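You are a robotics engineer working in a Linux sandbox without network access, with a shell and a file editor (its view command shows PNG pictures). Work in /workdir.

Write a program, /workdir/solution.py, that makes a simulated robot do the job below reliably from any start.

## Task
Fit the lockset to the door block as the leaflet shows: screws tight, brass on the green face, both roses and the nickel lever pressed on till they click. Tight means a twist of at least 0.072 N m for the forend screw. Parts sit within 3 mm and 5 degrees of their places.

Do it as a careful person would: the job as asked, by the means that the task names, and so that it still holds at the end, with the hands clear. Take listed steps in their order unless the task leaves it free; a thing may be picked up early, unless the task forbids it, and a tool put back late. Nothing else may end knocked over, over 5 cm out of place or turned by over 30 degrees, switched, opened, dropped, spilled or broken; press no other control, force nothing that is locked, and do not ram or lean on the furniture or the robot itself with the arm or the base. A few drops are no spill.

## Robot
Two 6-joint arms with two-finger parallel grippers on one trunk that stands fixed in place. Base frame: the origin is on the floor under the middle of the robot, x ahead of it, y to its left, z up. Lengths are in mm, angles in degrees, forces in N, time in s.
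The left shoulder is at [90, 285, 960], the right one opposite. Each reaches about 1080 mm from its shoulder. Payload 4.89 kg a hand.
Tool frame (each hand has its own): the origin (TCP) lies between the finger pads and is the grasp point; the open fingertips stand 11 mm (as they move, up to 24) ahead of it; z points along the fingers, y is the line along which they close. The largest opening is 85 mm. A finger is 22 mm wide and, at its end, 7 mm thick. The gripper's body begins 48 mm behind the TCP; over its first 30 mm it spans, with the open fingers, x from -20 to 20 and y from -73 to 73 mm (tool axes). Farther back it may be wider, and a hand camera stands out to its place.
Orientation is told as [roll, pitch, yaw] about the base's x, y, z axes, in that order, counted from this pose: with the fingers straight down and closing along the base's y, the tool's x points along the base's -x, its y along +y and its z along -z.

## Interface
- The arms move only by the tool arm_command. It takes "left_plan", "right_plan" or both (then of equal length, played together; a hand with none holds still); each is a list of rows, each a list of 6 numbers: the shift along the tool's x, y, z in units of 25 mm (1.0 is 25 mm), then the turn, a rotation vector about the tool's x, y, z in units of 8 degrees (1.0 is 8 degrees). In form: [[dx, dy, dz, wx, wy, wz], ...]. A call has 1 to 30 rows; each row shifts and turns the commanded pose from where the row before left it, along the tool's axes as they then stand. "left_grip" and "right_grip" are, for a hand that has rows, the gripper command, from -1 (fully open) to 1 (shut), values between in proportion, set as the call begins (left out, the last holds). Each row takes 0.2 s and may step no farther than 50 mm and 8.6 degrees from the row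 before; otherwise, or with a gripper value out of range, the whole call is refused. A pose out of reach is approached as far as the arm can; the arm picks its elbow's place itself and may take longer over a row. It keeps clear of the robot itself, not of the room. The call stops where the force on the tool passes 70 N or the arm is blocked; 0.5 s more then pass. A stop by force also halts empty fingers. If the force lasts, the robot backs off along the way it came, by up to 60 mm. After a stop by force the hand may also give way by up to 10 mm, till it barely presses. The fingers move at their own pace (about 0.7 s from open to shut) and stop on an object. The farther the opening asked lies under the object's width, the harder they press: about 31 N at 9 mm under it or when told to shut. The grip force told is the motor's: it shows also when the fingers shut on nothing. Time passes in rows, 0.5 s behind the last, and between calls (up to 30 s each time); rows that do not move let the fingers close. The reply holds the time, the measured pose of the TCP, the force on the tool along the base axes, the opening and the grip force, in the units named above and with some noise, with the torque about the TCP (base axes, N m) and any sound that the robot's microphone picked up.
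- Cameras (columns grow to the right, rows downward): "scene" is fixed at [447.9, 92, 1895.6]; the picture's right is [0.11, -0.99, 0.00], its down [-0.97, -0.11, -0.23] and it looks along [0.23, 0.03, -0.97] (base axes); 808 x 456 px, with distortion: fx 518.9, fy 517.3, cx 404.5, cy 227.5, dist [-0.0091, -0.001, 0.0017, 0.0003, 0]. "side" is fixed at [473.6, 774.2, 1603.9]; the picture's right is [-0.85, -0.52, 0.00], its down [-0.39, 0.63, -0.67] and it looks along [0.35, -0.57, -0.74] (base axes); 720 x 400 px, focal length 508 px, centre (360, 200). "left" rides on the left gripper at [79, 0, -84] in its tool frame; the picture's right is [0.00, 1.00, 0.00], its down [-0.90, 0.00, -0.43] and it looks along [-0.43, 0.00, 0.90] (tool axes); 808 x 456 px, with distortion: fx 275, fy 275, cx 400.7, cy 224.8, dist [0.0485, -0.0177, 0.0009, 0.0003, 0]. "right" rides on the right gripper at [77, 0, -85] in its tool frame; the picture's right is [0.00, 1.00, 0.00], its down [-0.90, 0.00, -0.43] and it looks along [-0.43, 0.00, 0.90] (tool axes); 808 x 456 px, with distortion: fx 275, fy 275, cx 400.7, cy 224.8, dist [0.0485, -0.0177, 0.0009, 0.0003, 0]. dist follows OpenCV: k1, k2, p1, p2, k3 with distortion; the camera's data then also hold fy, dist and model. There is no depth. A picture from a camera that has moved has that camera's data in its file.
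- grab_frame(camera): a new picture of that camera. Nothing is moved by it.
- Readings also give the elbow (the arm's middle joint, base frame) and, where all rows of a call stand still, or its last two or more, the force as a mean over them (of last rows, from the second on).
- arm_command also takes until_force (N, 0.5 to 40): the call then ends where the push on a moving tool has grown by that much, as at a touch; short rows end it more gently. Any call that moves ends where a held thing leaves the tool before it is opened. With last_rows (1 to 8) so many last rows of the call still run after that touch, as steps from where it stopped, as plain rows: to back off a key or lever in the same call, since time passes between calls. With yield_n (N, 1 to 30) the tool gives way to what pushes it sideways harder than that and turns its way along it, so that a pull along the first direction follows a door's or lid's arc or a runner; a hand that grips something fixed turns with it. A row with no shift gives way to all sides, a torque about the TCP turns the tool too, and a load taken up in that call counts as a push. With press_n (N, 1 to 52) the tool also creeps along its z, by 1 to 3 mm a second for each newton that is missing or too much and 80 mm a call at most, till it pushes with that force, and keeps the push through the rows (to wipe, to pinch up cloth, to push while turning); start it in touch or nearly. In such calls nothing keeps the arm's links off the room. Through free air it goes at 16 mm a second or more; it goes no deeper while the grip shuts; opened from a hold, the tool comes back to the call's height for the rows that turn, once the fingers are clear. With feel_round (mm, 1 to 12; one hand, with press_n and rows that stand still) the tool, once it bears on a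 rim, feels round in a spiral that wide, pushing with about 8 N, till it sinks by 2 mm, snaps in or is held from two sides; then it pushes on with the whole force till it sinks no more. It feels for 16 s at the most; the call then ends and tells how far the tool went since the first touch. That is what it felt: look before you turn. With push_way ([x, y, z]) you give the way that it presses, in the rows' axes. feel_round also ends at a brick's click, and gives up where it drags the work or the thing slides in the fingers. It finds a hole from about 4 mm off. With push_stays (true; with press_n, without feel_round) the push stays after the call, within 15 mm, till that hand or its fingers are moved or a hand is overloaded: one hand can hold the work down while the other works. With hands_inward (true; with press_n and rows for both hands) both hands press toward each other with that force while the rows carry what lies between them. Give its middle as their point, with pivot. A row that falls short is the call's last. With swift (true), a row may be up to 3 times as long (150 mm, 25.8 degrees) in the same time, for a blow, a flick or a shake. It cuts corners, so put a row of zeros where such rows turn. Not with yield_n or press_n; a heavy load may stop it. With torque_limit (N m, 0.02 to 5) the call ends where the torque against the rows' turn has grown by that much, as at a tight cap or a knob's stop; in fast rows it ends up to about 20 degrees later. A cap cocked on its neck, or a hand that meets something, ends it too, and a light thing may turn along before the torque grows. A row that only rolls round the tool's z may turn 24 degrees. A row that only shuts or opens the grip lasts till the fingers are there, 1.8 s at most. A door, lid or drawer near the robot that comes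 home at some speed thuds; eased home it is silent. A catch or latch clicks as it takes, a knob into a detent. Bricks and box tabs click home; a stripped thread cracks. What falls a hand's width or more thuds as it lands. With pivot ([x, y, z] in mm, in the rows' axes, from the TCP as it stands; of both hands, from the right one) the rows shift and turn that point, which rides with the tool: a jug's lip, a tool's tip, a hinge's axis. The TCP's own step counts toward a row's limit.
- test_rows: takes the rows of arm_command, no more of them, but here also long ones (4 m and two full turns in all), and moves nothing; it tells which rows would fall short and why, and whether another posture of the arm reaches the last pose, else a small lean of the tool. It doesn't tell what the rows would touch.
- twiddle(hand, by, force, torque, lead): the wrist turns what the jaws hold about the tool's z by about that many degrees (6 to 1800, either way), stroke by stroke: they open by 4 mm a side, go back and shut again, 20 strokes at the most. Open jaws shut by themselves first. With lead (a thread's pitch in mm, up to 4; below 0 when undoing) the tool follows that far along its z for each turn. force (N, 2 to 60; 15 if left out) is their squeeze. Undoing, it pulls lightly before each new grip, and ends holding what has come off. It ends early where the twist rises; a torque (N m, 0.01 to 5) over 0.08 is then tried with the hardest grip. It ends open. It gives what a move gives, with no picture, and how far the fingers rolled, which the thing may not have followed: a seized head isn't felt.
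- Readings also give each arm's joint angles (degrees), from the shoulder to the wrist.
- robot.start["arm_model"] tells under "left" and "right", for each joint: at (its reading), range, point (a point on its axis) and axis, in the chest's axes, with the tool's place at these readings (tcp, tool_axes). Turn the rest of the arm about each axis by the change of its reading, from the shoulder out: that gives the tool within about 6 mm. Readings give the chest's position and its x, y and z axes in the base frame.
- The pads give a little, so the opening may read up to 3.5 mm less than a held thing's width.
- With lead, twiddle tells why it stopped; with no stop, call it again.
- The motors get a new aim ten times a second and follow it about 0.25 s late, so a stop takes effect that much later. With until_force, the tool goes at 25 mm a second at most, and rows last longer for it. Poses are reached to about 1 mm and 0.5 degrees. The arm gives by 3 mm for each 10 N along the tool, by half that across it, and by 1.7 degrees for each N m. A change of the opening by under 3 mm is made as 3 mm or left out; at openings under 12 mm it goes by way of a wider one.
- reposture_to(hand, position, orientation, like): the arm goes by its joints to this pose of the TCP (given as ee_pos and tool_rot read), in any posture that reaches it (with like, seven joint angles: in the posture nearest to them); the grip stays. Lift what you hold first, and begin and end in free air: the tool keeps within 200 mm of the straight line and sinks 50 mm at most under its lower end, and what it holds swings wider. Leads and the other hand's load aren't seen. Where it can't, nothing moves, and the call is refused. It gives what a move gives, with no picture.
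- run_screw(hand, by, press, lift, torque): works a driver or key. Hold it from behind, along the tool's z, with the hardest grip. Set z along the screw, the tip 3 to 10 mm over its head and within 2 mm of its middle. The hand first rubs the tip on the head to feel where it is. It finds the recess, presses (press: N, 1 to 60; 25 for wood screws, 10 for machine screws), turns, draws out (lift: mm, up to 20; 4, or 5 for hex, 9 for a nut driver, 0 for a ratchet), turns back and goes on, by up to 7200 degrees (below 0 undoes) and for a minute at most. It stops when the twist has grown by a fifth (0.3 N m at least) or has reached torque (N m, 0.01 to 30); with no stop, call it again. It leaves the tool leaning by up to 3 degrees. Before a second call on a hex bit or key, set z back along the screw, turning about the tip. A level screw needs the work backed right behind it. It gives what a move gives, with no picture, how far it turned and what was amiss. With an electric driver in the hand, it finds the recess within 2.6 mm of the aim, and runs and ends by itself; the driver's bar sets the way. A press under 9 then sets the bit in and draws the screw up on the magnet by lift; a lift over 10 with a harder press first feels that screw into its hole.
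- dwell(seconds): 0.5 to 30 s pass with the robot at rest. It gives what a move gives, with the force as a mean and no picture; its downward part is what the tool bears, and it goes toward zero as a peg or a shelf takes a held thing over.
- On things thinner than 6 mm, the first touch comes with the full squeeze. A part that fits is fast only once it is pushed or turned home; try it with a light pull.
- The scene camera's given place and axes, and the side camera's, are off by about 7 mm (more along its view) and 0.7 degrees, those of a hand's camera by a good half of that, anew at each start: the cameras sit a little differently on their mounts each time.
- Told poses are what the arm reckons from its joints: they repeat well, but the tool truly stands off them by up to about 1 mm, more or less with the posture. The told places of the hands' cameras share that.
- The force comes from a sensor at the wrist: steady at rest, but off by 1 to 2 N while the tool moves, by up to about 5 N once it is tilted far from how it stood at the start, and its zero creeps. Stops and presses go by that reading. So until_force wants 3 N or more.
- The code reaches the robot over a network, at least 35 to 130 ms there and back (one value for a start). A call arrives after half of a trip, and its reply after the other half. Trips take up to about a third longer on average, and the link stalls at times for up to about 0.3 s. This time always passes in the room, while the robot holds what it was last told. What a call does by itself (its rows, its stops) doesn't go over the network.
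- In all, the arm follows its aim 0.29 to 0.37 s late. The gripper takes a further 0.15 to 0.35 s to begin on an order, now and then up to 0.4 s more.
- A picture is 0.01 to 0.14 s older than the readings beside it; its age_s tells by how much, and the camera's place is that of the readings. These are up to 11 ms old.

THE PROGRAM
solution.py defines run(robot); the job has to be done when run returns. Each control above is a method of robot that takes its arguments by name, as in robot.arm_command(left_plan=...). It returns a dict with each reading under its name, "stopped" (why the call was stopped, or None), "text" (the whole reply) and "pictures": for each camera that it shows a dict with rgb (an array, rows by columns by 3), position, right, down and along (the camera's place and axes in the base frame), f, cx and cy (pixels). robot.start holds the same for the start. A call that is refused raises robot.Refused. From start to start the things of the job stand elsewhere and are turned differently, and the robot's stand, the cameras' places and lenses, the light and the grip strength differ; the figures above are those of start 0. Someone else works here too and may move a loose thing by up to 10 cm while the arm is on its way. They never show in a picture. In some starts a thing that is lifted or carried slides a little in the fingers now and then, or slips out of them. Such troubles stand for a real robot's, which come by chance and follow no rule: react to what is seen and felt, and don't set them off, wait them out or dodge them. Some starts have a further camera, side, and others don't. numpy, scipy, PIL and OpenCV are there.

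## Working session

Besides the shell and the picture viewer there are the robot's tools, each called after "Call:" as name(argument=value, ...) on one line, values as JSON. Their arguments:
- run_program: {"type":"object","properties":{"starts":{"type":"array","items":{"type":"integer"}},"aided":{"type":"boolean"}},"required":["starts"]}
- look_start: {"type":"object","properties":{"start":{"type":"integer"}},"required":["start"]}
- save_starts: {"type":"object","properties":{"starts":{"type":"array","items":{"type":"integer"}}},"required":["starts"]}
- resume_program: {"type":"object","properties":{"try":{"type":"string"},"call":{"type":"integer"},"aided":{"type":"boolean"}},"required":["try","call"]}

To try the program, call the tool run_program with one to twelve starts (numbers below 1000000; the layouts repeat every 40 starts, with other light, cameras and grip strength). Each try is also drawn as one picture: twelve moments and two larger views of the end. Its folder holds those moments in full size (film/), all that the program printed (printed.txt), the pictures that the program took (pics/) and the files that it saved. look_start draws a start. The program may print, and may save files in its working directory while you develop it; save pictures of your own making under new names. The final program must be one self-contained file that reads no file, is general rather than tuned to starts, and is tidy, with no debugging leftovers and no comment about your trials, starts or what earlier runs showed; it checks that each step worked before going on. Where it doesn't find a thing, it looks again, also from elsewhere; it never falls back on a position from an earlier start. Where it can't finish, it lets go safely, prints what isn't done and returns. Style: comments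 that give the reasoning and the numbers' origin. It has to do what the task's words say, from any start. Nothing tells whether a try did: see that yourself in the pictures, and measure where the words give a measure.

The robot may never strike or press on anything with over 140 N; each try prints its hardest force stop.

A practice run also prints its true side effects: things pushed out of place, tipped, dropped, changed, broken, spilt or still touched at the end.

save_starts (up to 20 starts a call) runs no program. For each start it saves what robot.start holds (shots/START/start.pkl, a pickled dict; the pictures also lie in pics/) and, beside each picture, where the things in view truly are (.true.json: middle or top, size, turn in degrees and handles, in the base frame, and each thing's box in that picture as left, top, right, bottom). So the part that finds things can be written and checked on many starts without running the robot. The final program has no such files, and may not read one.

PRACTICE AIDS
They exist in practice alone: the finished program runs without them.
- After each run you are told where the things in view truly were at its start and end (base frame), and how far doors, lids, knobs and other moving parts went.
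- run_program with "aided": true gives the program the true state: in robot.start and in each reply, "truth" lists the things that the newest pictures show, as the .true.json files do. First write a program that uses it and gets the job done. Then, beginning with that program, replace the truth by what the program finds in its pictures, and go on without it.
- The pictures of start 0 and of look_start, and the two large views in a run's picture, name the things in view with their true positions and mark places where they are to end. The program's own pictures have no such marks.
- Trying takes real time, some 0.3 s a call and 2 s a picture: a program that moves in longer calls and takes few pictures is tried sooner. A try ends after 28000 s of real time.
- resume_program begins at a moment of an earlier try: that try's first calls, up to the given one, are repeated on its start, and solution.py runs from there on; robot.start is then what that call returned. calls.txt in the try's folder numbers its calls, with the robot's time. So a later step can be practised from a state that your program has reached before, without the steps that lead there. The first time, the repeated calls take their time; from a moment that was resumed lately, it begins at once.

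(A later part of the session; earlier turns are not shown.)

```bash
cd /workdir; cat src/p3_vision.py src/p4_motion.py
```

```text
# ---------------------------------------------------------------------------
# Seeing.  Polished metal takes any colour from its surroundings, so things are
# known by their outlines: first roughly, in pictures redrawn as seen from
# straight above, then exactly, by laying the solids' edges on the picture's.
# ---------------------------------------------------------------------------

FAINT = 1.0   # an edge this steep (Lab units a pixel; about three times the grain) counts half


class Picture:
    """A hand camera's picture, freed of distortion, and what of the robot stands in it."""

    def __init__(self, hand, shot, robot_solids):
        self.hand, self.robot_solids = hand, robot_solids
        self.told = self.pose = frame(shot["position"], shot["along"], shot["right"])
        self.lens = np.array([[shot["f"], 0, shot["cx"]], [0, shot.get("fy", shot["f"]), shot["cy"]], [0, 0, 1]])
        self.size = np.array(shot["rgb"].shape[1::-1])
        maps = cv2.initUndistortRectifyMap(self.lens, np.array(shot.get("dist", [0.0] * 5)), None, self.lens,
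                                           tuple(self.size), cv2.CV_32FC1)
        rgb = cv2.remap(shot["rgb"], *maps, cv2.INTER_CUBIC, borderMode=cv2.BORDER_REPLICATE)
        self.lab = cv2.GaussianBlur(cv2.cvtColor(np.float32(rgb / 255), cv2.COLOR_RGB2Lab), (0, 0), 0.6)
        self.glare = min(5 * float((rgb.min(2) > 248).mean()), 1.0)  # 1 where a fifth of it is plain white

    def project(self, points):
        """Pixels of points in the base frame, and whether they fall well inside the picture."""
        local = carry(inv(self.pose), points)
        pixels = (local @ self.lens.T)[:, :2] / np.maximum(local[:, 2:], 1.0)
        return pixels, (local[:, 2] > 20) & (pixels > 12).all(1) & (pixels < self.size - 12).all(1)

    def sample(self, pixels):
        """The Lab colours at a table of pixels."""
        return cv2.remap(self.lab, np.float32(pixels), None, cv2.INTER_LINEAR, borderMode=cv2.BORDER_REPLICATE)

    def lines(self, shape, pose, others):
        """Points, some 4 pixels apart, on those lines of a shape that are in sight; and their directions."""
        eye = self.pose[:3, 3]
        spacing = 2 ** (round(2 * math.log2(np.linalg.norm(pose[:3, 3] - eye) / 70)) / 2)
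        points, ways = visible(shape, pose, eye, spacing)
        keep = self.project(points)[1]
        keep[keep] = ~hidden(points[keep], eye, others + self.robot_solids)
        return points[keep], ways[keep]

    def uncovered(self, solids):
        """A mask of the pixels that show neither the robot nor these solids."""
        mask = np.zeros(self.size[::-1], np.float32)
        mask[8:-8, 12:-12] = 1
        for solid in self.robot_solids + solids:
            local = carry(inv(self.pose), outline(solid, self.pose[:3, 3], 8.0, ends=True)[0])
            local = local[local[:, 2] > 15]
            if len(local) > 2:
                hull = cv2.convexHull(np.int32((local @ self.lens.T)[:, :2] / local[:, 2:]))
                cv2.fillConvexPoly(mask, hull, 0)
        return cv2.erode(mask, np.ones((5, 5)))


@functools.cache
def section(width, length, corner, spacing, ends):
    """Points round a rounded rectangle, and the outline's direction there."""
    def shares(stretch):
        count = max(round(stretch / spacing), 2 * (stretch > 0))
        return np.linspace(0, 1, count + 1) if ends else (np.arange(count) + 0.5) / max(count, 1)

    centres = CORNERS * (np.array([width, length]) / 2 - corner)
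    points, angles = [], []
    for k in range(4):
        here, there = centres[k], centres[(k + 1) % 4]
        bend, side = shares(corner * math.pi / 2), shares(np.linalg.norm(there - here))
        points += [np.tile(here, (len(bend), 1)), here + side[:, None] * (there - here)]
        angles += [k + bend, np.full(len(side), k + 1)]
    angles = np.concatenate(angles) * math.pi / 2
    out = np.c_[np.cos(angles), np.sin(angles)]
    return np.concatenate(points) + corner * out, np.c_[-out[:, 1], out[:, 0]]


def outline(solid, eye, spacing, ends=False):
    """Points on a solid's edges, and where its sides turn away from the eye; and the lines' directions."""
    width, length, height = solid.size
    ring, ways = section(width, length, solid.corner, spacing, ends)
    levels = {-height / 2, height / 2}
    points = [np.c_[ring, np.full(len(ring), z)] for z in levels]
    ways = [np.c_[ways, np.zeros(len(ring))]] * len(levels)
    count, eye = round(height / spacing), carry(inv(solid.pose), eye)[:2]
    for signs in CORNERS if count else []:
        centre = signs * (solid.size[:2] / 2 - solid.corner)
        places, distance = [centre], np.linalg.norm(eye - centre)
        if solid.corner:
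            angles = (math.atan2(*(eye - centre)[::-1])
                      + np.array([-1, 1]) * math.acos(solid.corner / max(distance, solid.corner)))
            places = [centre + solid.corner * out for out in np.c_[np.cos(angles), np.sin(angles)]
                      if (out * signs > 0).all()]
        for place in places:
            points.append(np.c_[np.tile(place, (count, 1)), ((np.arange(count) + 0.5) / count - 0.5) * height])
            ways.append(np.tile(Z, (count, 1)))
    return carry(solid.pose, np.concatenate(points)), np.concatenate(ways) @ solid.pose[:3, :3].T


def hidden(points, eye, solids):
    """Which points the solids hide from the eye.  Each solid is taken as a prism of 16 sides."""
    angles = np.arange(16) * math.pi / 8
    normals = np.r_[np.c_[np.cos(angles), np.sin(angles), np.zeros(16)], [Z, -Z]]
    out = np.zeros(len(points), bool)
    rays = unit(points - eye)
    for solid in solids:
        to, radius = solid.pose[:3, 3] - eye, np.linalg.norm(solid.size) / 2
        near = np.flatnonzero(~out & (rays @ to > math.sqrt(max(to @ to - radius ** 2, 0)) - 1e6 * (to @ to < radius ** 2)))
        if len(near):
            limits = np.abs(normals) @ (solid.size / 2 - solid.corner * (X + Y)) - 0.12
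            limits[:16] += 0.98 * solid.corner
            back = inv(solid.pose)
            a, b = carry(back, points[near]) @ normals.T - limits, carry(back, eye) @ normals.T - limits
            crossing = a / np.where(a == b, 1e-9, a - b)
            enter = np.where(a > 0, np.where(b > 0, 2, crossing), 0).max(1)
            out[near] = enter < np.where(b > 0, crossing, 1).min(1, where=a <= 0, initial=1)
    return out


def visible(shape, pose, eye, spacing):
    """Points on those lines of a shape that it does not hide itself, and their directions."""
    solids = shape.at(pose)
    lines = [(*outline(s, eye, spacing), 0 * Z) for s in solids]
    for mark in (m.at(pose) for m in shape.marks):
        if unit(eye - mark.pose[:3, 3]) @ mark.pose[:3, 2] > 0.25:
            lines.append((*outline(mark, eye, spacing), 4 * mark.pose[:3, 2]))  # it may lie in a recess
    keep = ~hidden(np.concatenate([points + lift for points, _, lift in lines]), eye, solids)
    return [np.concatenate([line[k] for line in lines])[keep] for k in (0, 1)]


class Edges:
    """The edges that pictures show across the lines of a shape at a supposed pose."""

    def __init__(self, shape, pose, pictures, others, axes, spread, most):
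        """A step of the pose is counted in these axes, in units of spread.

        Edges are sought as far off as such steps reach, but most pixels at the most.
        """
        offsets = np.arange(-most - 1, most + 2.0)
        slopes, steepness = [], []
        for picture in pictures:
            points, ways = picture.lines(shape, pose, others)
            if not len(points):
                continue
            pixels = picture.project(points)[0]
            along = unit(picture.project(points + 0.1 * ways)[0] - pixels)
            across = np.c_[-along[:, 1], along[:, 0]]
            colours = np.mean([picture.sample((pixels + k * along)[:, None] + offsets[:, None] * across[:, None])
                               for k in (-1.2, 0, 1.2)], 0)
            steepness.append(np.linalg.norm(np.gradient(colours, axis=1), axis=2))
            local = carry(inv(picture.pose), points)
            pull = np.c_[across, -(across * local[:, :2]).sum(1) / local[:, 2]] * picture.lens[0, 0] / local[:, 2:]
            pull = pull @ picture.pose[:3, :3].T @ axes[:3, :3]
            slopes.append(np.c_[pull, np.cross(carry(inv(axes), points), pull) * math.pi / 180] * spread)
        self.slopes = np.concatenate(slopes or [np.zeros((0, 6))])   # pixels across the line for each step
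        steepness = np.concatenate(steepness or [np.zeros((0, len(offsets)))])
        before, peak, after = steepness[:, :-2], steepness[:, 1:-1], steepness[:, 2:]
        self.strength = np.where((peak > before) & (peak >= after), peak ** 2 / (peak ** 2 + FAINT ** 2), 0)
        self.at = offsets[1:-1] + np.clip((before - after) / 2 / np.minimum(before + after - 2 * peak, -1e-6), -1, 1)

    def nearness(self, step, blur):
        off = self.at - (self.slopes @ step)[:, None]
        return self.strength * np.exp(-0.5 * (off / blur) ** 2), off

    def best_step(self, so_far, scale):
        """The step that lays the most lines on edges: drawn by lot, ever nearer round the best ones."""
        rng, most = np.random.default_rng(0), self.at.shape[1] // 2
        some = rng.permutation(len(self.at))[:500]
        steps = np.r_[np.zeros((1, 6)), rng.normal(0, scale, (1500, 6))]
        reach = np.median(np.linalg.norm(self.slopes, axis=1)) * scale
        for share in (0.3, 0.15, 0.07, 0.03):
            blur = max(reach * share * 0.7, 0.8)
            table = np.zeros((len(some), 2 * most + 3), np.float32)
            for k in range(-math.ceil(2 * blur), math.ceil(2 * blur) + 1):
                np.maximum(table, cv2.warpAffine(np.float32(self.strength[some]), np.float32([[1, 0, k + 1], [0, 1, 0]]),
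                                                 table.shape[::-1]) * math.exp(-0.5 * (k / blur) ** 2), out=table)
            columns = np.clip(np.rint(steps @ self.slopes[some].T).astype(int) + most + 1, 0, 2 * most + 2)
            worth = (table[np.arange(len(some)), columns].mean(1) * min(len(self.at), 150) / 2
                     - 0.5 * ((so_far + steps) ** 2).sum(1))
            best = steps[np.argsort(-worth)[:20]]
            steps = np.r_[best, np.repeat(best, 30, 0) + rng.normal(0, scale * share, (600, 6))]
        return best[0]

    def settle(self, so_far, step):
        """Least squares from a good step on.  Returns the step, and how firmly the edges hold it."""
        for blur in (1.5, 1.2, 1.0, 0.8, 0.8, 0.8):
            weights, off = self.nearness(step, blur)
            weights /= weights.sum(1, keepdims=True) + 0.25
            firmness = self.slopes.T * weights.sum(1) @ self.slopes
            step = step + np.linalg.solve(firmness + np.eye(6), self.slopes.T @ (weights * off).sum(1) - so_far - step)
        return step, firmness


Fit = collections.namedtuple("Fit", "pose share count doubt")


def fit(shape, pose, pictures, spread, others=(), axes=None):
    """Lay a shape's lines on the pictures' edges.

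    spread tells how far it may be from pose: along and about the given axes, or else its own.
    The result tells the share of its lines' points that lie on an edge, their count, and
    the covariance that is left.
    """
    axes = pose if axes is None else axes
    spread, total, start = np.array(spread, float), np.zeros(6), inv(axes) @ pose
    for scale, most in ((1.0, 30), (0.3, 10), (0, 5)):
        edges = Edges(shape, pose, pictures, list(others), axes @ shift(total[:3] * spread[:3]), spread, most)
        if len(edges.at) < 8:
            return Fit(pose, 0.0, 0, np.diag(spread ** 2))
        step, firmness = edges.settle(total, edges.best_step(total, scale) if scale else np.zeros(6))
        total += step
        pose = axes @ pose_of(total * spread) @ start
    return Fit(pose, edges.nearness(step, 1.0)[0].max(1).mean(), len(edges.at),
               np.linalg.inv(firmness + np.eye(6)) * np.outer(spread, spread))


def sharpness(height, squared_distance):
    """What a view of a level surface is worth: a near and steep one the most."""
    return (height ** 2 / squared_distance) ** 1.5 * np.minimum(400 ** 2 / squared_distance, 2)


class Overhead:
    """Pictures redrawn as seen from straight above, and blended, for a patch of the table."""

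    def __init__(self, pictures, corner, size, others, cell=2.0):
        """The patch begins at the pose corner and spans size along that pose's x and y."""
        self.views = [(picture, picture.uncovered(list(others))) for picture in pictures]
        self.corner, self.cell, self.cells = corner, cell, tuple(int(length / cell) for length in size)

    def blend(self, height, measure):
        """The mean of measure(colours) over the pictures, for the plane this high above the table."""
        plane = self.corner @ shift(0, 0, height)
        total, weights = 0, 0.01
        for picture, uncovered in self.views:
            local = inv(picture.pose) @ plane
            warp = picture.lens @ local[:3, [0, 1, 3]] * [self.cell, self.cell, 1]
            colours, free = (cv2.warpPerspective(layer, warp, self.cells, flags=cv2.INTER_LINEAR | cv2.WARP_INVERSE_MAP)
                             for layer in (picture.lab, uncovered))
            x, y = np.meshgrid(*[np.arange(count, dtype=np.float32) for count in self.cells], sparse=True)
            eye = np.float32(inv(local)[:3, 3])
            squared = (x * self.cell - eye[0]) ** 2 + (y * self.cell - eye[1]) ** 2 + eye[2] ** 2
            ahead = warp[2, 0] * x + warp[2, 1] * y + warp[2, 2] > 0
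            weight = (free > 0.99) * ahead * sharpness(eye[2], squared) * (1 - 0.9 * picture.glare)
            total, weights = total + measure(colours) * weight[..., None], weights + weight
        return np.float32(total / weights[..., None])

    @staticmethod
    def grain(colours):
        """How plainly each pixel lies on an edge, as a vector at twice the edge's angle."""
        colours = cv2.GaussianBlur(colours, (0, 0), 0.7)
        x, y = (cv2.Sobel(colours, -1, *order, scale=1 / 8) for order in ((1, 0), (0, 1)))
        xx, yy, xy = (cv2.transform(a * b, np.ones((1, 3))) for a, b in ((x, x), (y, y), (x, y)))
        return np.dstack([yy - xx, -2 * xy]) / (xx + yy + (1.5 * FAINT) ** 2)[..., None]

    def peaks(self, worth, count):
        """Rows and columns of the highest separate peaks."""
        rows, columns = np.nonzero((worth == maximum_filter(worth, round(24 / self.cell))) & (worth > 0))
        best = np.argsort(-worth[rows, columns])[:count]
        return zip(rows[best], columns[best])

    def search(self, shape, rest, count, yaws=(0, 360)):
        """The likeliest poses of a shape that lies on the table as in rest, but anywhere and turned anyhow."""
        middle = carry(rest, shape.middle) * (X + Y)
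        rest = shift(-middle) @ rest
        points, ways = visible(shape, rest, 1e5 * Z, 4.0)
        keep = np.random.default_rng(0).permutation(np.flatnonzero(np.abs(ways[:, 2]) < 0.7))
        layers = np.rint(points[keep, 2] / 16)
        keep = keep[[(layers == layer).mean() > 0.12 for layer in layers]][:64]
        points, angles = points[keep], np.arctan2(ways[keep, 1], ways[keep, 0])
        layers, radius = np.rint(points[:, 2] / 16), np.linalg.norm(points[:, :2], axis=1).max()
        stride = 1 + round(radius / 120)   # a large thing may be sought in larger steps
        cell, answers = self.cell * stride, {}
        rim = math.ceil(radius / cell) + 1
        for layer in set(layers):
            grain = self.blend(points[layers == layer, 2].mean(), self.grain)
            answers[layer] = [np.pad(cv2.dilate(np.maximum(grain @ np.float32([math.cos(a), math.sin(a)]), 0),
                                                np.ones((2 * stride + 1,) * 2))[::stride, ::stride], rim)
                              for a in np.arange(8) * math.pi / 4]
        height, width = grain[::stride, ::stride].shape[:2]
        best, best_yaw = np.zeros((2, height, width), np.float32)
        turns = len(shape.twins) if abs(rest[2, 2]) > 0.9 else 1
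        for yaw in np.arange(*yaws, min(100 * cell / radius, 15) * turns) / turns:
            offsets = np.rint(carry(turn(Z, yaw), points)[:, :2] / cell).astype(int) + rim
            bins = np.rint((angles + math.radians(yaw)) * 8 / math.pi).astype(int) % 8
            worth = np.zeros_like(best)
            for layer, k, (column, row) in zip(layers, bins, offsets):
                worth += answers[layer][k][row:row + height, column:column + width]
            best_yaw[worth > best] = yaw
            np.maximum(best, worth, out=best)
        return [self.corner @ shift(column * cell, row * cell, 0) @ turn(Z, best_yaw[row, column]) @ rest
                for row, column in self.peaks(best, count)]


def yellowness(shape, pose, pictures, others):
    """How much yellower than the table round it a thing is, where it shows most: glare hides brass."""
    points = carry(pose, shape.balls[:, :3])
    around = points.mean(0) + np.random.default_rng(0).uniform(-70, 70, (80, 3)) * (X + Y)
    values = [0.0]
    for picture in pictures:
        seen = picture.project(points)[1] & ~hidden(points, picture.pose[:3, 3], others + picture.robot_solids)
        if seen.mean() > 0.6:
            inside, outside = (picture.sample(picture.project(p)[0][None])[0, :, 2] for p in (points[seen], around))
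            values.append(np.percentile(inside, 70) - np.percentile(outside, 35))
    return max(values)


def best_views(shape, pose, pictures, others, count=4):
    """The pictures that show a thing largest and least hidden."""
    points = carry(pose, shape.balls[::1 + len(shape.balls) // 40, :3])
    worth = [(p.project(points)[1] & ~hidden(points, p.pose[:3, 3], others + p.robot_solids)).mean() ** 2
             * (1 - 0.6 * p.glare) / np.linalg.norm(points.mean(0) - p.pose[:3, 3]) for p in pictures]
    return [pictures[k] for k in np.argsort(worth)[::-1][:count] if worth[k] > 0.3 * max(worth)]


def fit_lying(shape, pose, pictures, others, off=4.0, askew=0.4):
    """Fit a thing that lies on the table, up to about off millimetres from pose."""
    yaw = 0.01 if len(shape.twins) > 2 else min(70 * off / shape.radius, 15)
    return fit(shape, pose, best_views(shape, pose, pictures, others), (off, off, 0.3 + askew, askew, askew, yaw),
               others, shift(carry(pose, shape.middle)))


def calibrate(pictures, door):
    """The door's pose, and how each hand's camera really sits, from many views of the door.

    A camera is off its told place by some 4 mm and half a degree, and the hand
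    itself by up to 1 mm in each posture.
    """
    sights = []
    for picture in pictures:
        seen = fit(DOOR, door, [picture], (6, 6, 6, 0.8, 0.8, 1.2))
        if seen.share > 0.55 and seen.count > 250:
            weight = inv(np.linalg.cholesky(4 * seen.doubt + np.diag([0.4] * 3 + [0.06] * 3) ** 2))
            sights.append((picture, inv(picture.pose) @ seen.pose, weight))

    def unpack(x):
        return door @ shift(x[:3]) @ turn(Z, x[3]), dict(zip(HANDS, (pose_of(x[4:10]), pose_of(x[10:]))))

    def misfit(x):
        pose, mounts = unpack(x)
        return np.concatenate([weight @ step_of(inv(pose) @ picture.told @ mounts[picture.hand] @ seen)
                               for picture, seen, weight in sights]
                              + [x[4:] / (([5] * 3 + [0.5] * 3) * 2), [(pose[2, 3] - TABLE - DOOR_HEIGHT) / 0.5]])

    door, mounts = unpack(least_squares(misfit, np.zeros(16), loss="soft_l1", f_scale=1.5).x)
    for picture in pictures:
        picture.pose = picture.told @ mounts[picture.hand]
    return door, mounts


def candidates(shape, rests, pictures, others, patch, brass=None, yaws=(0, 360)):
    """The places on a patch (a corner and a size) where a thing may lie, the likeliest first."""
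    overhead = Overhead(pictures, *patch, others, 1.5 if shape is SCREW else 2.0)
    solid, found = Solids(others), []
    for rest in rests:
        poses = overhead.search(shape, rest, 6, yaws)
        if len(shape.twins) == 1 and yaws == (0, 360):
            # From above, one end may be taken for the other.
            middles = [carry(pose, shape.middle) for pose in poses[:3]]
            poses += [shift(middle) @ turn(Z, 180) @ shift(-middle) @ pose for middle, pose in zip(middles, poses)]
        for pose in poses:
            seen = fit_lying(shape, pose, pictures, others, 4.0 if shape is not LEAFLET else 10.0)
            apart_from_others = solid.distance(carry(seen.pose, shape.balls[:, :3])).min() > 0
            if seen.share > 0.3 and apart_from_others and (brass is None or brass == (yellowness(
                    shape, seen.pose, best_views(shape, seen.pose, pictures, others), others) > 12)):
                found.append(seen)
    return sorted(found, key=lambda seen: -seen.share)

# ---------------------------------------------------------------------------
# Moving without touching anything.
# ---------------------------------------------------------------------------

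# The trunk and the beam that bears the arms, and the table as an endless slab.
FIXED = [bar((0, 0, 0), (0, 0, 1050), 400), box((-150, 180), (-500, 500), (700, 900)),
         box((250, 3000), (-3000, 3000), (0, TABLE))]
JOINT_COST = np.array([1.6, 1.6, 1.2, 0.8, 0.8, 0.5])  # about how far a degree moves things


def arm_balls(hand, joints, tool_balls):
    """Centres (for each row of joints) and radii of the balls of an arm and its hand."""
    points, tool = forward(hand, joints)
    return (np.concatenate([LINK_WEIGHTS @ points, carry(tool, tool_balls[:, :3])], 1),
            np.r_[LINK_RADII + 8, tool_balls[:, 3]])


class Space:
    """What one arm, with these balls riding on its tool, has to keep clear of."""

    def __init__(self, hand, tool_balls, solids, other=None):
        self.hand, self.tool_balls, self.solids, self.other = hand, tool_balls, Solids(solids), other

    def clearance(self, joints, grasping=False):
        """The narrowest gap for each row of joint angles; negative where it touches.

        In a grasp the fingers are placed far more exactly than the rest, so their gaps
        then count several times over.
        """
        centres, radii = arm_balls(self.hand, joints, self.tool_balls)
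        first = 7  # the upper arm stays far from everything but the other arm
        gaps = self.solids.distance(centres[:, first:]) - radii[first:]
        if grasping:
            gaps[:, len(LINK_RADII) - first:][:, :FINGER_BALLS] *= 10
        gap = gaps.min(1)
        riding = len(LINK_RADII)
        own = np.linalg.norm(centres[:, riding:, None] - centres[:, None, 2:LONG_LINKS:2], axis=-1)
        gap = np.minimum(gap, (own - radii[riding:, None] - radii[2:LONG_LINKS:2]).min((1, 2)) + 10)
        if self.other is not None:
            between = cdist(centres.reshape(-1, 3), self.other[:, :3]) - self.other[:, 3]
            gap = np.minimum(gap, (between.min(1).reshape(len(centres), -1) - radii).min(1))
        return gap

    def route(self, start, goal, over=None, berth=18.0):
        """Joint angles to pass through from start to goal, or None.

        The shortest way through a cloud of postures is sought, and its legs are
        only tested when they come up.  The berth narrows toward the two ends as
        far as these themselves are hemmed in.  If over is a box, the tool stays
        in it, or as near to it as at the ends.
        """
        ends = np.array([start, goal])
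        end_gap, end_tool = self.clearance(ends), forward(self.hand, ends)[1]
        over = over and Solids([over])

        def free(joints):
            places = forward(self.hand, joints)[1][:, :3, 3]
            away = cdist(places, end_tool[:, :3, 3])
            clear = self.clearance(joints) >= np.minimum(berth, (end_gap - 1.5 + 0.15 * away).min(1))
            return clear & (not over or over.distance(places) < max(0, *over.distance(end_tool[:, :3, 3]) + 10))

        def leg_free(a, b):
            count = math.ceil(np.abs((b - a) * JOINT_COST).max() / 2.0) + 2
            return free(np.linspace(a, b, count)).all()

        if leg_free(start, goal):
            return ends
        rng = np.random.default_rng(0)
        lifted = joints_for(self.hand, np.array([
            shift(-inward, 0, up) @ tool @ shift(0, 0, -back) for tool in end_tool
            for up, back, inward in ((0, 50, 0), (60, 0, 0), (60, 50, 20), (130, 0, 30),
                                     (130, 60, 60), (220, 40, 120), (60, 120, 100))]))
        for spread in (12, 30):
            cloud = start + rng.uniform(-0.1, 1.1, (150, 6)) * (goal - start) + rng.normal(0, spread, (150, 6))
            nodes = np.r_[lifted, cloud - [0, 10, 0, 0, 0, 0]]
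            nodes = nodes[leeway(nodes) > 0]
            nodes = np.r_[ends, nodes[free(nodes)]]
            cost = cdist(nodes * JOINT_COST, nodes * JOINT_COST) + 3
            tested = set()
            for _ in range(250):
                length, before = dijkstra(cost, indices=0, return_predecessors=True)
                if not np.isfinite(length[1]):
                    break
                path = [1]
                while path[0]:
                    path.insert(0, before[path[0]])
                for a, b in zip(path, path[1:]):
                    if (a, b) not in tested and not leg_free(nodes[a], nodes[b]):
                        cost[a, b] = cost[b, a] = 0
                        break
                    tested.add((a, b))
                else:
                    return nodes[path]
        return None


class Arms:
    """The robot's controls, in poses."""

    def __init__(self, robot):
        self.robot, self.now = robot, robot.start
        self.snaps = 0    # how many snaps have been heard so far

    def call(self, control, **arguments):
        try:
            reply = getattr(self.robot, control)(**arguments)
        except self.robot.Refused as refusal:
            raise Trouble(f"the robot refused {control}: {refusal}") from refusal
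        self.now = {**self.now, **reply}
        self.snaps += any(sound in str(reply.get("heard")) for sound in ("snap", "click"))
        return reply

    def tool(self, hand):
        pose = shift(self.now[hand + "_ee_pos"])
        pose[:3, :3] = Rotation.from_euler("xyz", self.now[hand + "_tool_rot"], degrees=True).as_matrix() @ TOOL_DOWN
        return pose

    def joints(self, hand):
        return np.delete(np.array(self.now[hand + "_joint angles"], float), 2)

    def opening(self, hand):
        return self.now[hand + "_opening"]

    def play(self, hand, poses, opening=None, still=1, **options):
        """Send the tool through these poses, one row each.  Returns why it stopped, or None."""
        poses = [self.tool(hand), *poses]
        rows = [(step_of(inv(a) @ b) / [25, 25, 25, 8, 8, 8]).tolist() for a, b in zip(poses, poses[1:])]
        rows += [[0.0] * 6] * still
        if opening is not None:
            options[hand + "_grip"] = float(np.clip(1 - 2 * opening / 85, -1, 1))
        for first in range(0, len(rows), 30):
            stopped = self.call("arm_command", **{hand + "_plan": rows[first:first + 30]}, **options)["stopped"]
            if stopped:
                return stopped
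        return None

    def grip(self, hand, opening):
        self.play(hand, [], opening)
        return self.opening(hand)

    def straight(self, hand, pose, step=20.0, **options):
        distance, angle = apart(self.tool(hand), pose)
        count = max(1, math.ceil(distance / step), math.ceil(angle / 6))
        return self.play(hand, line(self.tool(hand), pose, count), **options)

    def settle(self, hand, pose, **options):
        """Go to a pose exactly: a short move overshoots by a few tenths of a millimetre, so it is repeated."""
        for _ in range(3):
            stopped = self.straight(hand, pose, 5.0, still=2, **options)
            if stopped or apart(self.tool(hand), pose)[0] < 0.25:
                break
        return stopped

    def press(self, hand, way, force, rows=8, **options):
        """Press along a way, given in the base frame."""
        return self.play(hand, [], still=rows, press_n=force, push_way=(way @ self.tool(hand)[:3, :3]).tolist(), **options)

    def follow(self, hand, path, opening=None):
        """Go through these joint angles, in rows as long as the robot takes them."""
        poses = []
        start = joints_for(hand, self.tool(hand))
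        for a, b in zip([start, *path[1:-1]], path[1:]):
            count = max(1, math.ceil(np.abs(b - a).max() / 8))
            while True:
                leg = forward(hand, np.linspace(a, b, count + 1))[1]
                steps = np.array([apart(p, q) for p, q in zip(leg, leg[1:])])
                excess = (steps / [45, 8]).max()
                if excess <= 1:
                    break
                count = math.ceil(count * excess)
            poses += list(leg[1:])
        return self.play(hand, poses, opening, still=2)
```

```bash
cd /workdir; cat src/p5_plan.py
```

```text
# ---------------------------------------------------------------------------
# Choosing hands and grasps.  A pose's "ease" is the smaller of the degrees left
# to a joint's end and a like figure for the gap to the nearest obstacle.
# ---------------------------------------------------------------------------

EASY = 22.0       # more ease than this is no better
NO_WAY = -99.0
BACK = 40.0       # how far behind a grasp the straight approach begins
LIFT = 45.0       # how far a part is lifted straight up: the lock stands 32 mm deep in its block
AHEAD = 10.0      # how far before its stroke a part is brought to the door
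OVER_TABLE = box((-130, 300), (-560, 560), (-DOOR_HEIGHT, 170))   # in the door's axes
PARKED = {hand: frame((430, side * 520, 1090), -Z, -X) for hand, side in zip(HANDS, (1, -1))}


def poses_at(places, turns):
    poses = np.tile(np.eye(4), (len(places), 1, 1))
    poses[:, :3, :3], poses[:, :3, 3] = turns.as_matrix(), places
    return poses


def yawed(degrees):
    return Rotation.from_rotvec(np.outer(degrees, Z), degrees=True)


def gaps(shape, poses, solids):
    """How far a shape keeps from these solids at each of these poses."""
    balls = shape.balls[::1 + len(shape.balls) // 60]
    return (Solids(solids).distance(carry(poses, balls[:, :3])) - balls[:, 3]).min(-1)


class Cell(Arms):
    """The arms among the things on the table."""

    def __init__(self, robot):
        super().__init__(robot)
        self.parts, self.furniture = make_parts(), make_furniture()
        self.door = None
        self.backing = None       # the hand that is pressing on something, and must stay
        self.unknown = 275.0      # how high the things stand that have not been found yet
        self.rng = np.random.default_rng(1)

    def call(self, control, **arguments):
        """Any call may show that a hand has lost what it held: its fingers have then closed further."""
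        reply = super().call(control, **arguments)
        for hand in HANDS:
            part = self.held(hand)
            if part and self.opening(hand) < (part.grasp.width - 4 if "left the tool" in str(reply["stopped"]) else 1.5):
                part.lose(self.where(part))
                raise Trouble(f"the {part.name} has slipped out of the {hand} hand")
        return reply

    def held(self, hand):
        return next((part for part in self.parts + self.furniture if part.hand == hand), None)

    def busy(self, hand):
        return hand == self.backing or self.held(hand) is not None

    def where(self, part):
        return self.tool(part.hand) @ inv(part.grasp.pose) if part.hand else part.pose

    def things(self, but=None):
        """The solids of the door and of all that is known to be on the table or in a hand."""
        solids = [] if but is DOOR else DOOR.at(self.door @ shift(0, 0, -1))  # the forend lies sunk in it
        for part in self.parts + self.furniture:
            if part is not but and self.where(part) is not None and not (but is DOOR and part.fitted):
                solids += part.shape.at(self.where(part))
        return solids

    def solids(self, but=None):
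        """Everything that stands still.  What is not fast to the door counts 1.5 mm larger all round."""
        solids = list(FIXED)
        if self.unknown:
            solids.append(box((450, 1600), (-1200, 1200), (TABLE, TABLE + self.unknown)))
        if self.door is not None:
            solids += DOOR.at(self.door) + [s.at(self.door) for s in WALL]
        for part in self.parts + self.furniture:
            if part is not but and part.pose is not None:
                more = 0 if part.fitted else 1.5
                solids += [Solid(s.pose, s.size + 2 * more, s.corner + more) for s in part.shape.at(part.pose)]
        return solids

    def riding(self, hand, opening=None):
        """The balls of a hand and of what it holds, in the tool's axes."""
        balls, part = hand_balls(self.opening(hand) if opening is None else opening), self.held(hand)
        if part:
            own = part.shape.balls
            balls = np.r_[balls, np.c_[carry(inv(part.grasp.pose), own[:, :3]), own[:, 3]]]
        return balls

    def bulk(self, hand, tool=None):
        """The balls of a whole arm, in the base frame: as it stands, or with its tool at this pose."""
        centres, radii = arm_balls(hand, self.joints(hand) if tool is None else joints_for(hand, tool), self.riding(hand))
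        return np.c_[centres[0], radii]

    def move(self, hand, tool, opening=None):
        """Take a hand to a pose by a free way; the other one makes room if it can and must."""
        goal, other = joints_for(hand, tool), OTHER[hand]
        if leeway(goal) < -2:
            raise NoWay(f"a pose is out of the {hand} arm's reach")
        balls = self.riding(hand)
        if opening is not None:
            balls = np.r_[balls, hand_balls(opening)[:FINGER_BALLS + 12]]
        while True:
            space = Space(hand, balls, self.solids(), self.bulk(other))
            # A part is carried low, and well inside the table's edge, wherever there is such a way.
            limits = [OVER_TABLE.at(self.door), None] if self.held(hand) else [None]
            paths = (space.route(self.joints(hand), goal, over) for over in limits if space.clearance(goal)[0] > -4)
            path = next((path for path in paths if path is not None), None)
            if path is not None:
                break
            if self.busy(other) or self.parked(other) or tool is PARKED[hand]:
                raise NoWay(f"there is no free way for the {hand} hand")
            self.move(other, PARKED[other])
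        stopped = self.follow(hand, path, opening)
        if stopped:
            raise Trouble(f"the {hand} hand was stopped on its way: {stopped}")

    def parked(self, hand):
        return apart(self.tool(hand), PARKED[hand])[0] < 30

    def park(self, hand):
        """Take a hand out of the way, if it is free to go."""
        if not self.parked(hand) and not self.busy(hand):
            self.move(hand, PARKED[hand])

    def ease(self, hand, ways, opening, solids, other=None):
        """The ease of each of many ways; a way is a row of tool poses that are passed in turn."""
        joints = joints_for(hand, ways)
        ease = np.minimum(leeway(joints).min(1), EASY)
        ease[np.nan_to_num(np.abs(np.diff(joints, axis=1))).max((1, 2), initial=0) > 40] = NO_WAY
        space = Space(hand, hand_balls(opening), solids, other) if ease.max() > 0 else None
        for k in range(ways.shape[1]):
            left = np.flatnonzero(ease > 0)
            if len(left):
                gap = space.clearance(joints[left, k], grasping=True)
                ease[left] = np.minimum(ease[left], 6 + 2 * gap)
        return np.where(ease > 0, ease, NO_WAY)

    def pick_ease(self, hand, grasp, poses, solids):
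        """The ease of taking a part in this grasp from each of these poses."""
        tools = poses @ grasp.pose
        ways = np.stack([tools @ shift(0, 0, -BACK), tools @ shift(0, 0, -BACK / 2), tools, shift(0, 0, LIFT) @ tools], 1)
        return self.ease(hand, ways, grasp.opening, solids)

    def homes(self, part):
        """The poses at which a part is equally at home; a screw may go in turned any way, as a rose may."""
        return self.door @ part.home @ (ROSE if part.shape is SCREW else part.shape).twins

    def fit_ease(self, hand, part, grasp, solids):
        """The ease of putting a held part home, for each of its twin poses there."""
        homes = self.homes(part)
        tools = [homes @ shift(0, 0, out) @ grasp.pose for out in np.linspace(part.stroke + AHEAD, part.short + 0.5, 3)]
        ways = np.stack(tools + [tools[-1] @ shift(0, 0, -BACK)], 1)
        return self.ease(hand, ways, grasp.opening, solids)

    def meeting(self, part, hands, grasps, solids):
        """The best pose at which a part may pass from a giver to a taker, with its ease.

        It is sought low over the table and well inside its edge, in case the part should fall.
        """
        places = np.random.default_rng(1).uniform((-150, -450, -120), (150, 450, 170), (4000, 3))
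        poses = self.door @ poses_at(places, Rotation.random(len(places), random_state=1)) @ shift(-part.shape.middle)
        risk = 0.03 * (places[:, 2] + 120) + 0.06 * np.maximum(-70 - places[:, 0], 0)
        ways = [np.stack([poses @ g.pose, poses @ g.pose @ shift(0, 0, -BACK)], 1) for g in grasps]
        ease = np.minimum(np.min([leeway(joints_for(hand, way)).min(1) for hand, way in zip(hands, ways)], 0), EASY)
        best = [k for k in np.argsort(risk - ease)[:100] if ease[k] > 0]
        if not best:
            return NO_WAY, None
        ease = np.min([self.ease(hand, way[best], g.opening, solids) for hand, way, g in zip(hands, ways, grasps)], 0)
        ease[gaps(part.shape, poses[best], solids) < 30] = NO_WAY
        for k, its_ease in sorted(zip(best, ease), key=lambda pair: risk[pair[0]] - pair[1])[:8]:
            bulks = [arm_balls(hand, joints_for(hand, way[k]), hand_balls(g.opening)) for hand, way, g in zip(hands, ways, grasps)]
            links = len(LINK_RADII)
            between = min((cdist(a[0][0, :links], b[0][back]) - a[1][:links, None] - b[1]).min()
                          for a, b in (bulks, bulks[::-1]) for back in (0, 1))
            if its_ease > 0 and between > 8:
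                return its_ease - risk[k] / 2, poses[k]
        return NO_WAY, None

    @staticmethod
    @functools.cache
    def agree(a, b):
        """Whether two hands can hold a part in these grasps at once, and come and go."""
        for me, it in ((a, b), (b, a)):
            still, moving = hand_balls(it.width), hand_balls(me.opening)
            for back in (0, BACK / 2, BACK):
                between = cdist(carry(me.pose @ shift(0, 0, -back), moving[:, :3]), carry(it.pose, still[:, :3]))
                if (between - moving[:, 3:] - still[:, 3]).min() < 3:
                    return False
        return True

    def picks(self, part, pose, solids):
        """For each hand and grasp that can take a part lying at pose: the ease, and the best twin of that pose."""
        picks, poses = {}, pose @ part.shape.twins
        for hand, grasp in itertools.product(HANDS, part.grasps):
            ease = self.pick_ease(hand, grasp, poses, solids)
            if ease.max() > 0:
                picks[hand, grasp] = ease.max(), poses[ease.argmax()]
        return picks

    def chain(self, part, pose=None):
        """The best row of (hand, grasp, pose) steps that ends in a grasp fit to put the part home.

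        The first step takes it from where it lies, or would lie at pose, or else tells how
        it is held; each further one is a handover.  Returns the chain's worth, and the chain.
        """
        solids, grasps = self.solids(but=part), list(part.grasps)
        if part.hand and pose is None:
            first = {(part.hand, part.grasp): (EASY, self.where(part))}
            grasps.append(part.grasp)
        else:
            first = self.picks(part, part.pose if pose is None else pose, solids)
        last = {(hand, grasp): self.fit_ease(hand, part, grasp, solids).max()
                for hand in part.fitters for grasp in grasps if grasp.fits}
        last = {step: ease for step, ease in last.items() if ease > 0}

        # Each handover is a chance to drop the part, and costs about half of all the ease there is.
        chains = [((a,), min(first[a][0], last[a])) for a in first if a in last]
        if max([ease for _, ease in chains], default=0) < EASY / 2 and part.shape is not SCREW:
            for a, c in itertools.product(first, last):
                ease = min(first[a][0], last[c])
                if c[1] is part.grasp:
                    continue
                if a[0] != c[0]:
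                    chains += [((a, c), ease)] * self.agree(a[1], c[1])
                else:
                    chains += [((a, (OTHER[a[0]], b), c), ease) for b in part.grasps
                               if self.agree(a[1], b) and self.agree(b, c[1])]

        def worth(steps, ease):
            return ease - 10 * (len(steps) - 1) - sum(grasp.cost for _, grasp in steps)

        best, met = (-math.inf, None), {}
        for steps, ease in sorted(chains, key=lambda chain: -worth(*chain)):
            if worth(steps, ease) <= best[0] + 2 or (len(met) > 25 and best[1]) or len(met) > 150:
                break
            poses = [first[steps[0]][1]]
            for a, b in zip(steps, steps[1:]):
                if ease > 0 and (a, b) not in met:
                    met[a, b] = self.meeting(part, (a[0], b[0]), (a[1], b[1]), solids)
                if ease > 0:
                    ease = min(ease, met[a, b][0])
                    poses.append(met[a, b][1])
            if ease > 0 and worth(steps, ease) > best[0]:
                best = worth(steps, ease), [(*step, pose) for step, pose in zip(steps, poses)]
        return best

    def places(self, part):
        """Free poses on the table at which a held part can be laid down, the easiest first."""
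        count, solids = 1500, self.solids(but=part)
        spots = self.rng.uniform((-130, -420, -DOOR_HEIGHT), (150, 420, -DOOR_HEIGHT), (count, 3))
        poses = (self.door @ poses_at(spots, yawed(self.rng.uniform(0, 360, count))) @ self.rng.choice(part.rests, count)
                 @ self.rng.choice(part.shape.twins, count))
        room = gaps(part.shape, poses, self.things(but=part))
        poses, room = poses[room > 30], room[room > 30]
        ease = self.pick_ease(part.hand, part.grasp, poses, solids)
        return [poses[k] for k in np.argsort(-ease - np.minimum(room, 100) / 10) if ease[k] > 0]

    def presses(self, part, hand):
        """The easiest way for a hand to press a fitted part toward the door with its fingertips.

        Returns the ease, the tool's pose as it touches, and the fingers' opening.
        """
        if part.shape is ROSE:
            height, opening, rolls = ROSE_HEIGHT, 22, np.arange(0, 360, 15)   # on both sides of the hole
        elif part.shape is LOCK:
            height, opening, rolls = 0, 0, (0, 180)                           # between the bolts
        else:
            height, opening = 27 if part.shape is CYLINDER else 55.4, 0       # on the knob, or across the handle
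            rolls = 0, 20, 40, 140, 160, 180, 200, 220, 320, 340
        grasps = [pinch((0, 0, height), turn(Z, roll)[:3, 1], -Z, tilt, 0, opening)
                  for roll in rolls for tilt in (-70, -58, -45, -30, -15, 0, 15, 30, 45, 58, 70)]
        touches = self.door @ part.home @ np.array([grasp.pose for grasp in grasps])
        ways = np.stack([shift(part.pose[:3, 2] * out) @ touches for out in (2, 20, 38)], 1)
        other = self.bulk(OTHER[hand]) if self.busy(OTHER[hand]) else None
        ease = self.ease(hand, ways, opening, self.solids(but=part), other)
        best = (ease - [2 * grasp.cost for grasp in grasps]).argmax()
        return ease[best], touches[best], opening

    def shove(self, part, goals, cost):
        """The best way to slide a thing over the table to one of these poses: hand, tool pose and goal."""
        solids, things = self.solids(but=part), self.things(but=part)
        # It need not keep farther from the others than it is now.
        least = min(gaps(part.shape, part.pose[None], things)[0] - 1.5, 6)
        free = [k for k in np.argsort(cost)[:600] if gaps(part.shape, line(part.pose, goals[k], 5), things).min() > least]
        free = free[:15] + free[15::1 + len(free) // 50]
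        best = -math.inf, None
        for hand, grasp, twin in itertools.product(HANDS, part.grasps, part.shape.twins) if free else ():
            ease = self.pick_ease(hand, grasp, (part.pose @ twin)[None], solids)[0]
            if ease > 0:
                ease = np.minimum(ease, self.pick_ease(hand, grasp, goals[free] @ twin, solids))
                worth = np.where(ease > 0, np.minimum(ease, 14) - grasp.cost - cost[free], -np.inf)
                if worth.max() > best[0]:
                    best = worth.max(), (hand, grasp, twin, goals[free[worth.argmax()]])
        if best[1] is None:
            raise NoWay(f"the {part.name} cannot be slid")
        return best[1]

    def sweep(self, part):
        """The solids that a part passes through on its way home."""
        return [s for out in np.arange(0, part.stroke + AHEAD + 8, 8) for s in part.shape.at(self.door @ part.home @ shift(0, 0, out))]

    def near(self, pose, most, count):
        """Many poses on the table round this one, and how far off each is: a degree counts as a millimetre."""
        steps = yawed(self.rng.uniform(0, 360, count)).apply(np.outer(self.rng.uniform(0, most, count), X))
        yaws = self.rng.uniform(-20, 20, count) * self.rng.uniform(0, 1, count)
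        return shift(pose[:3, 3]) @ poses_at(steps, yawed(yaws)) @ shift(-pose[:3, 3]) @ pose, np.linalg.norm(steps, axis=1) + np.abs(yaws)
```

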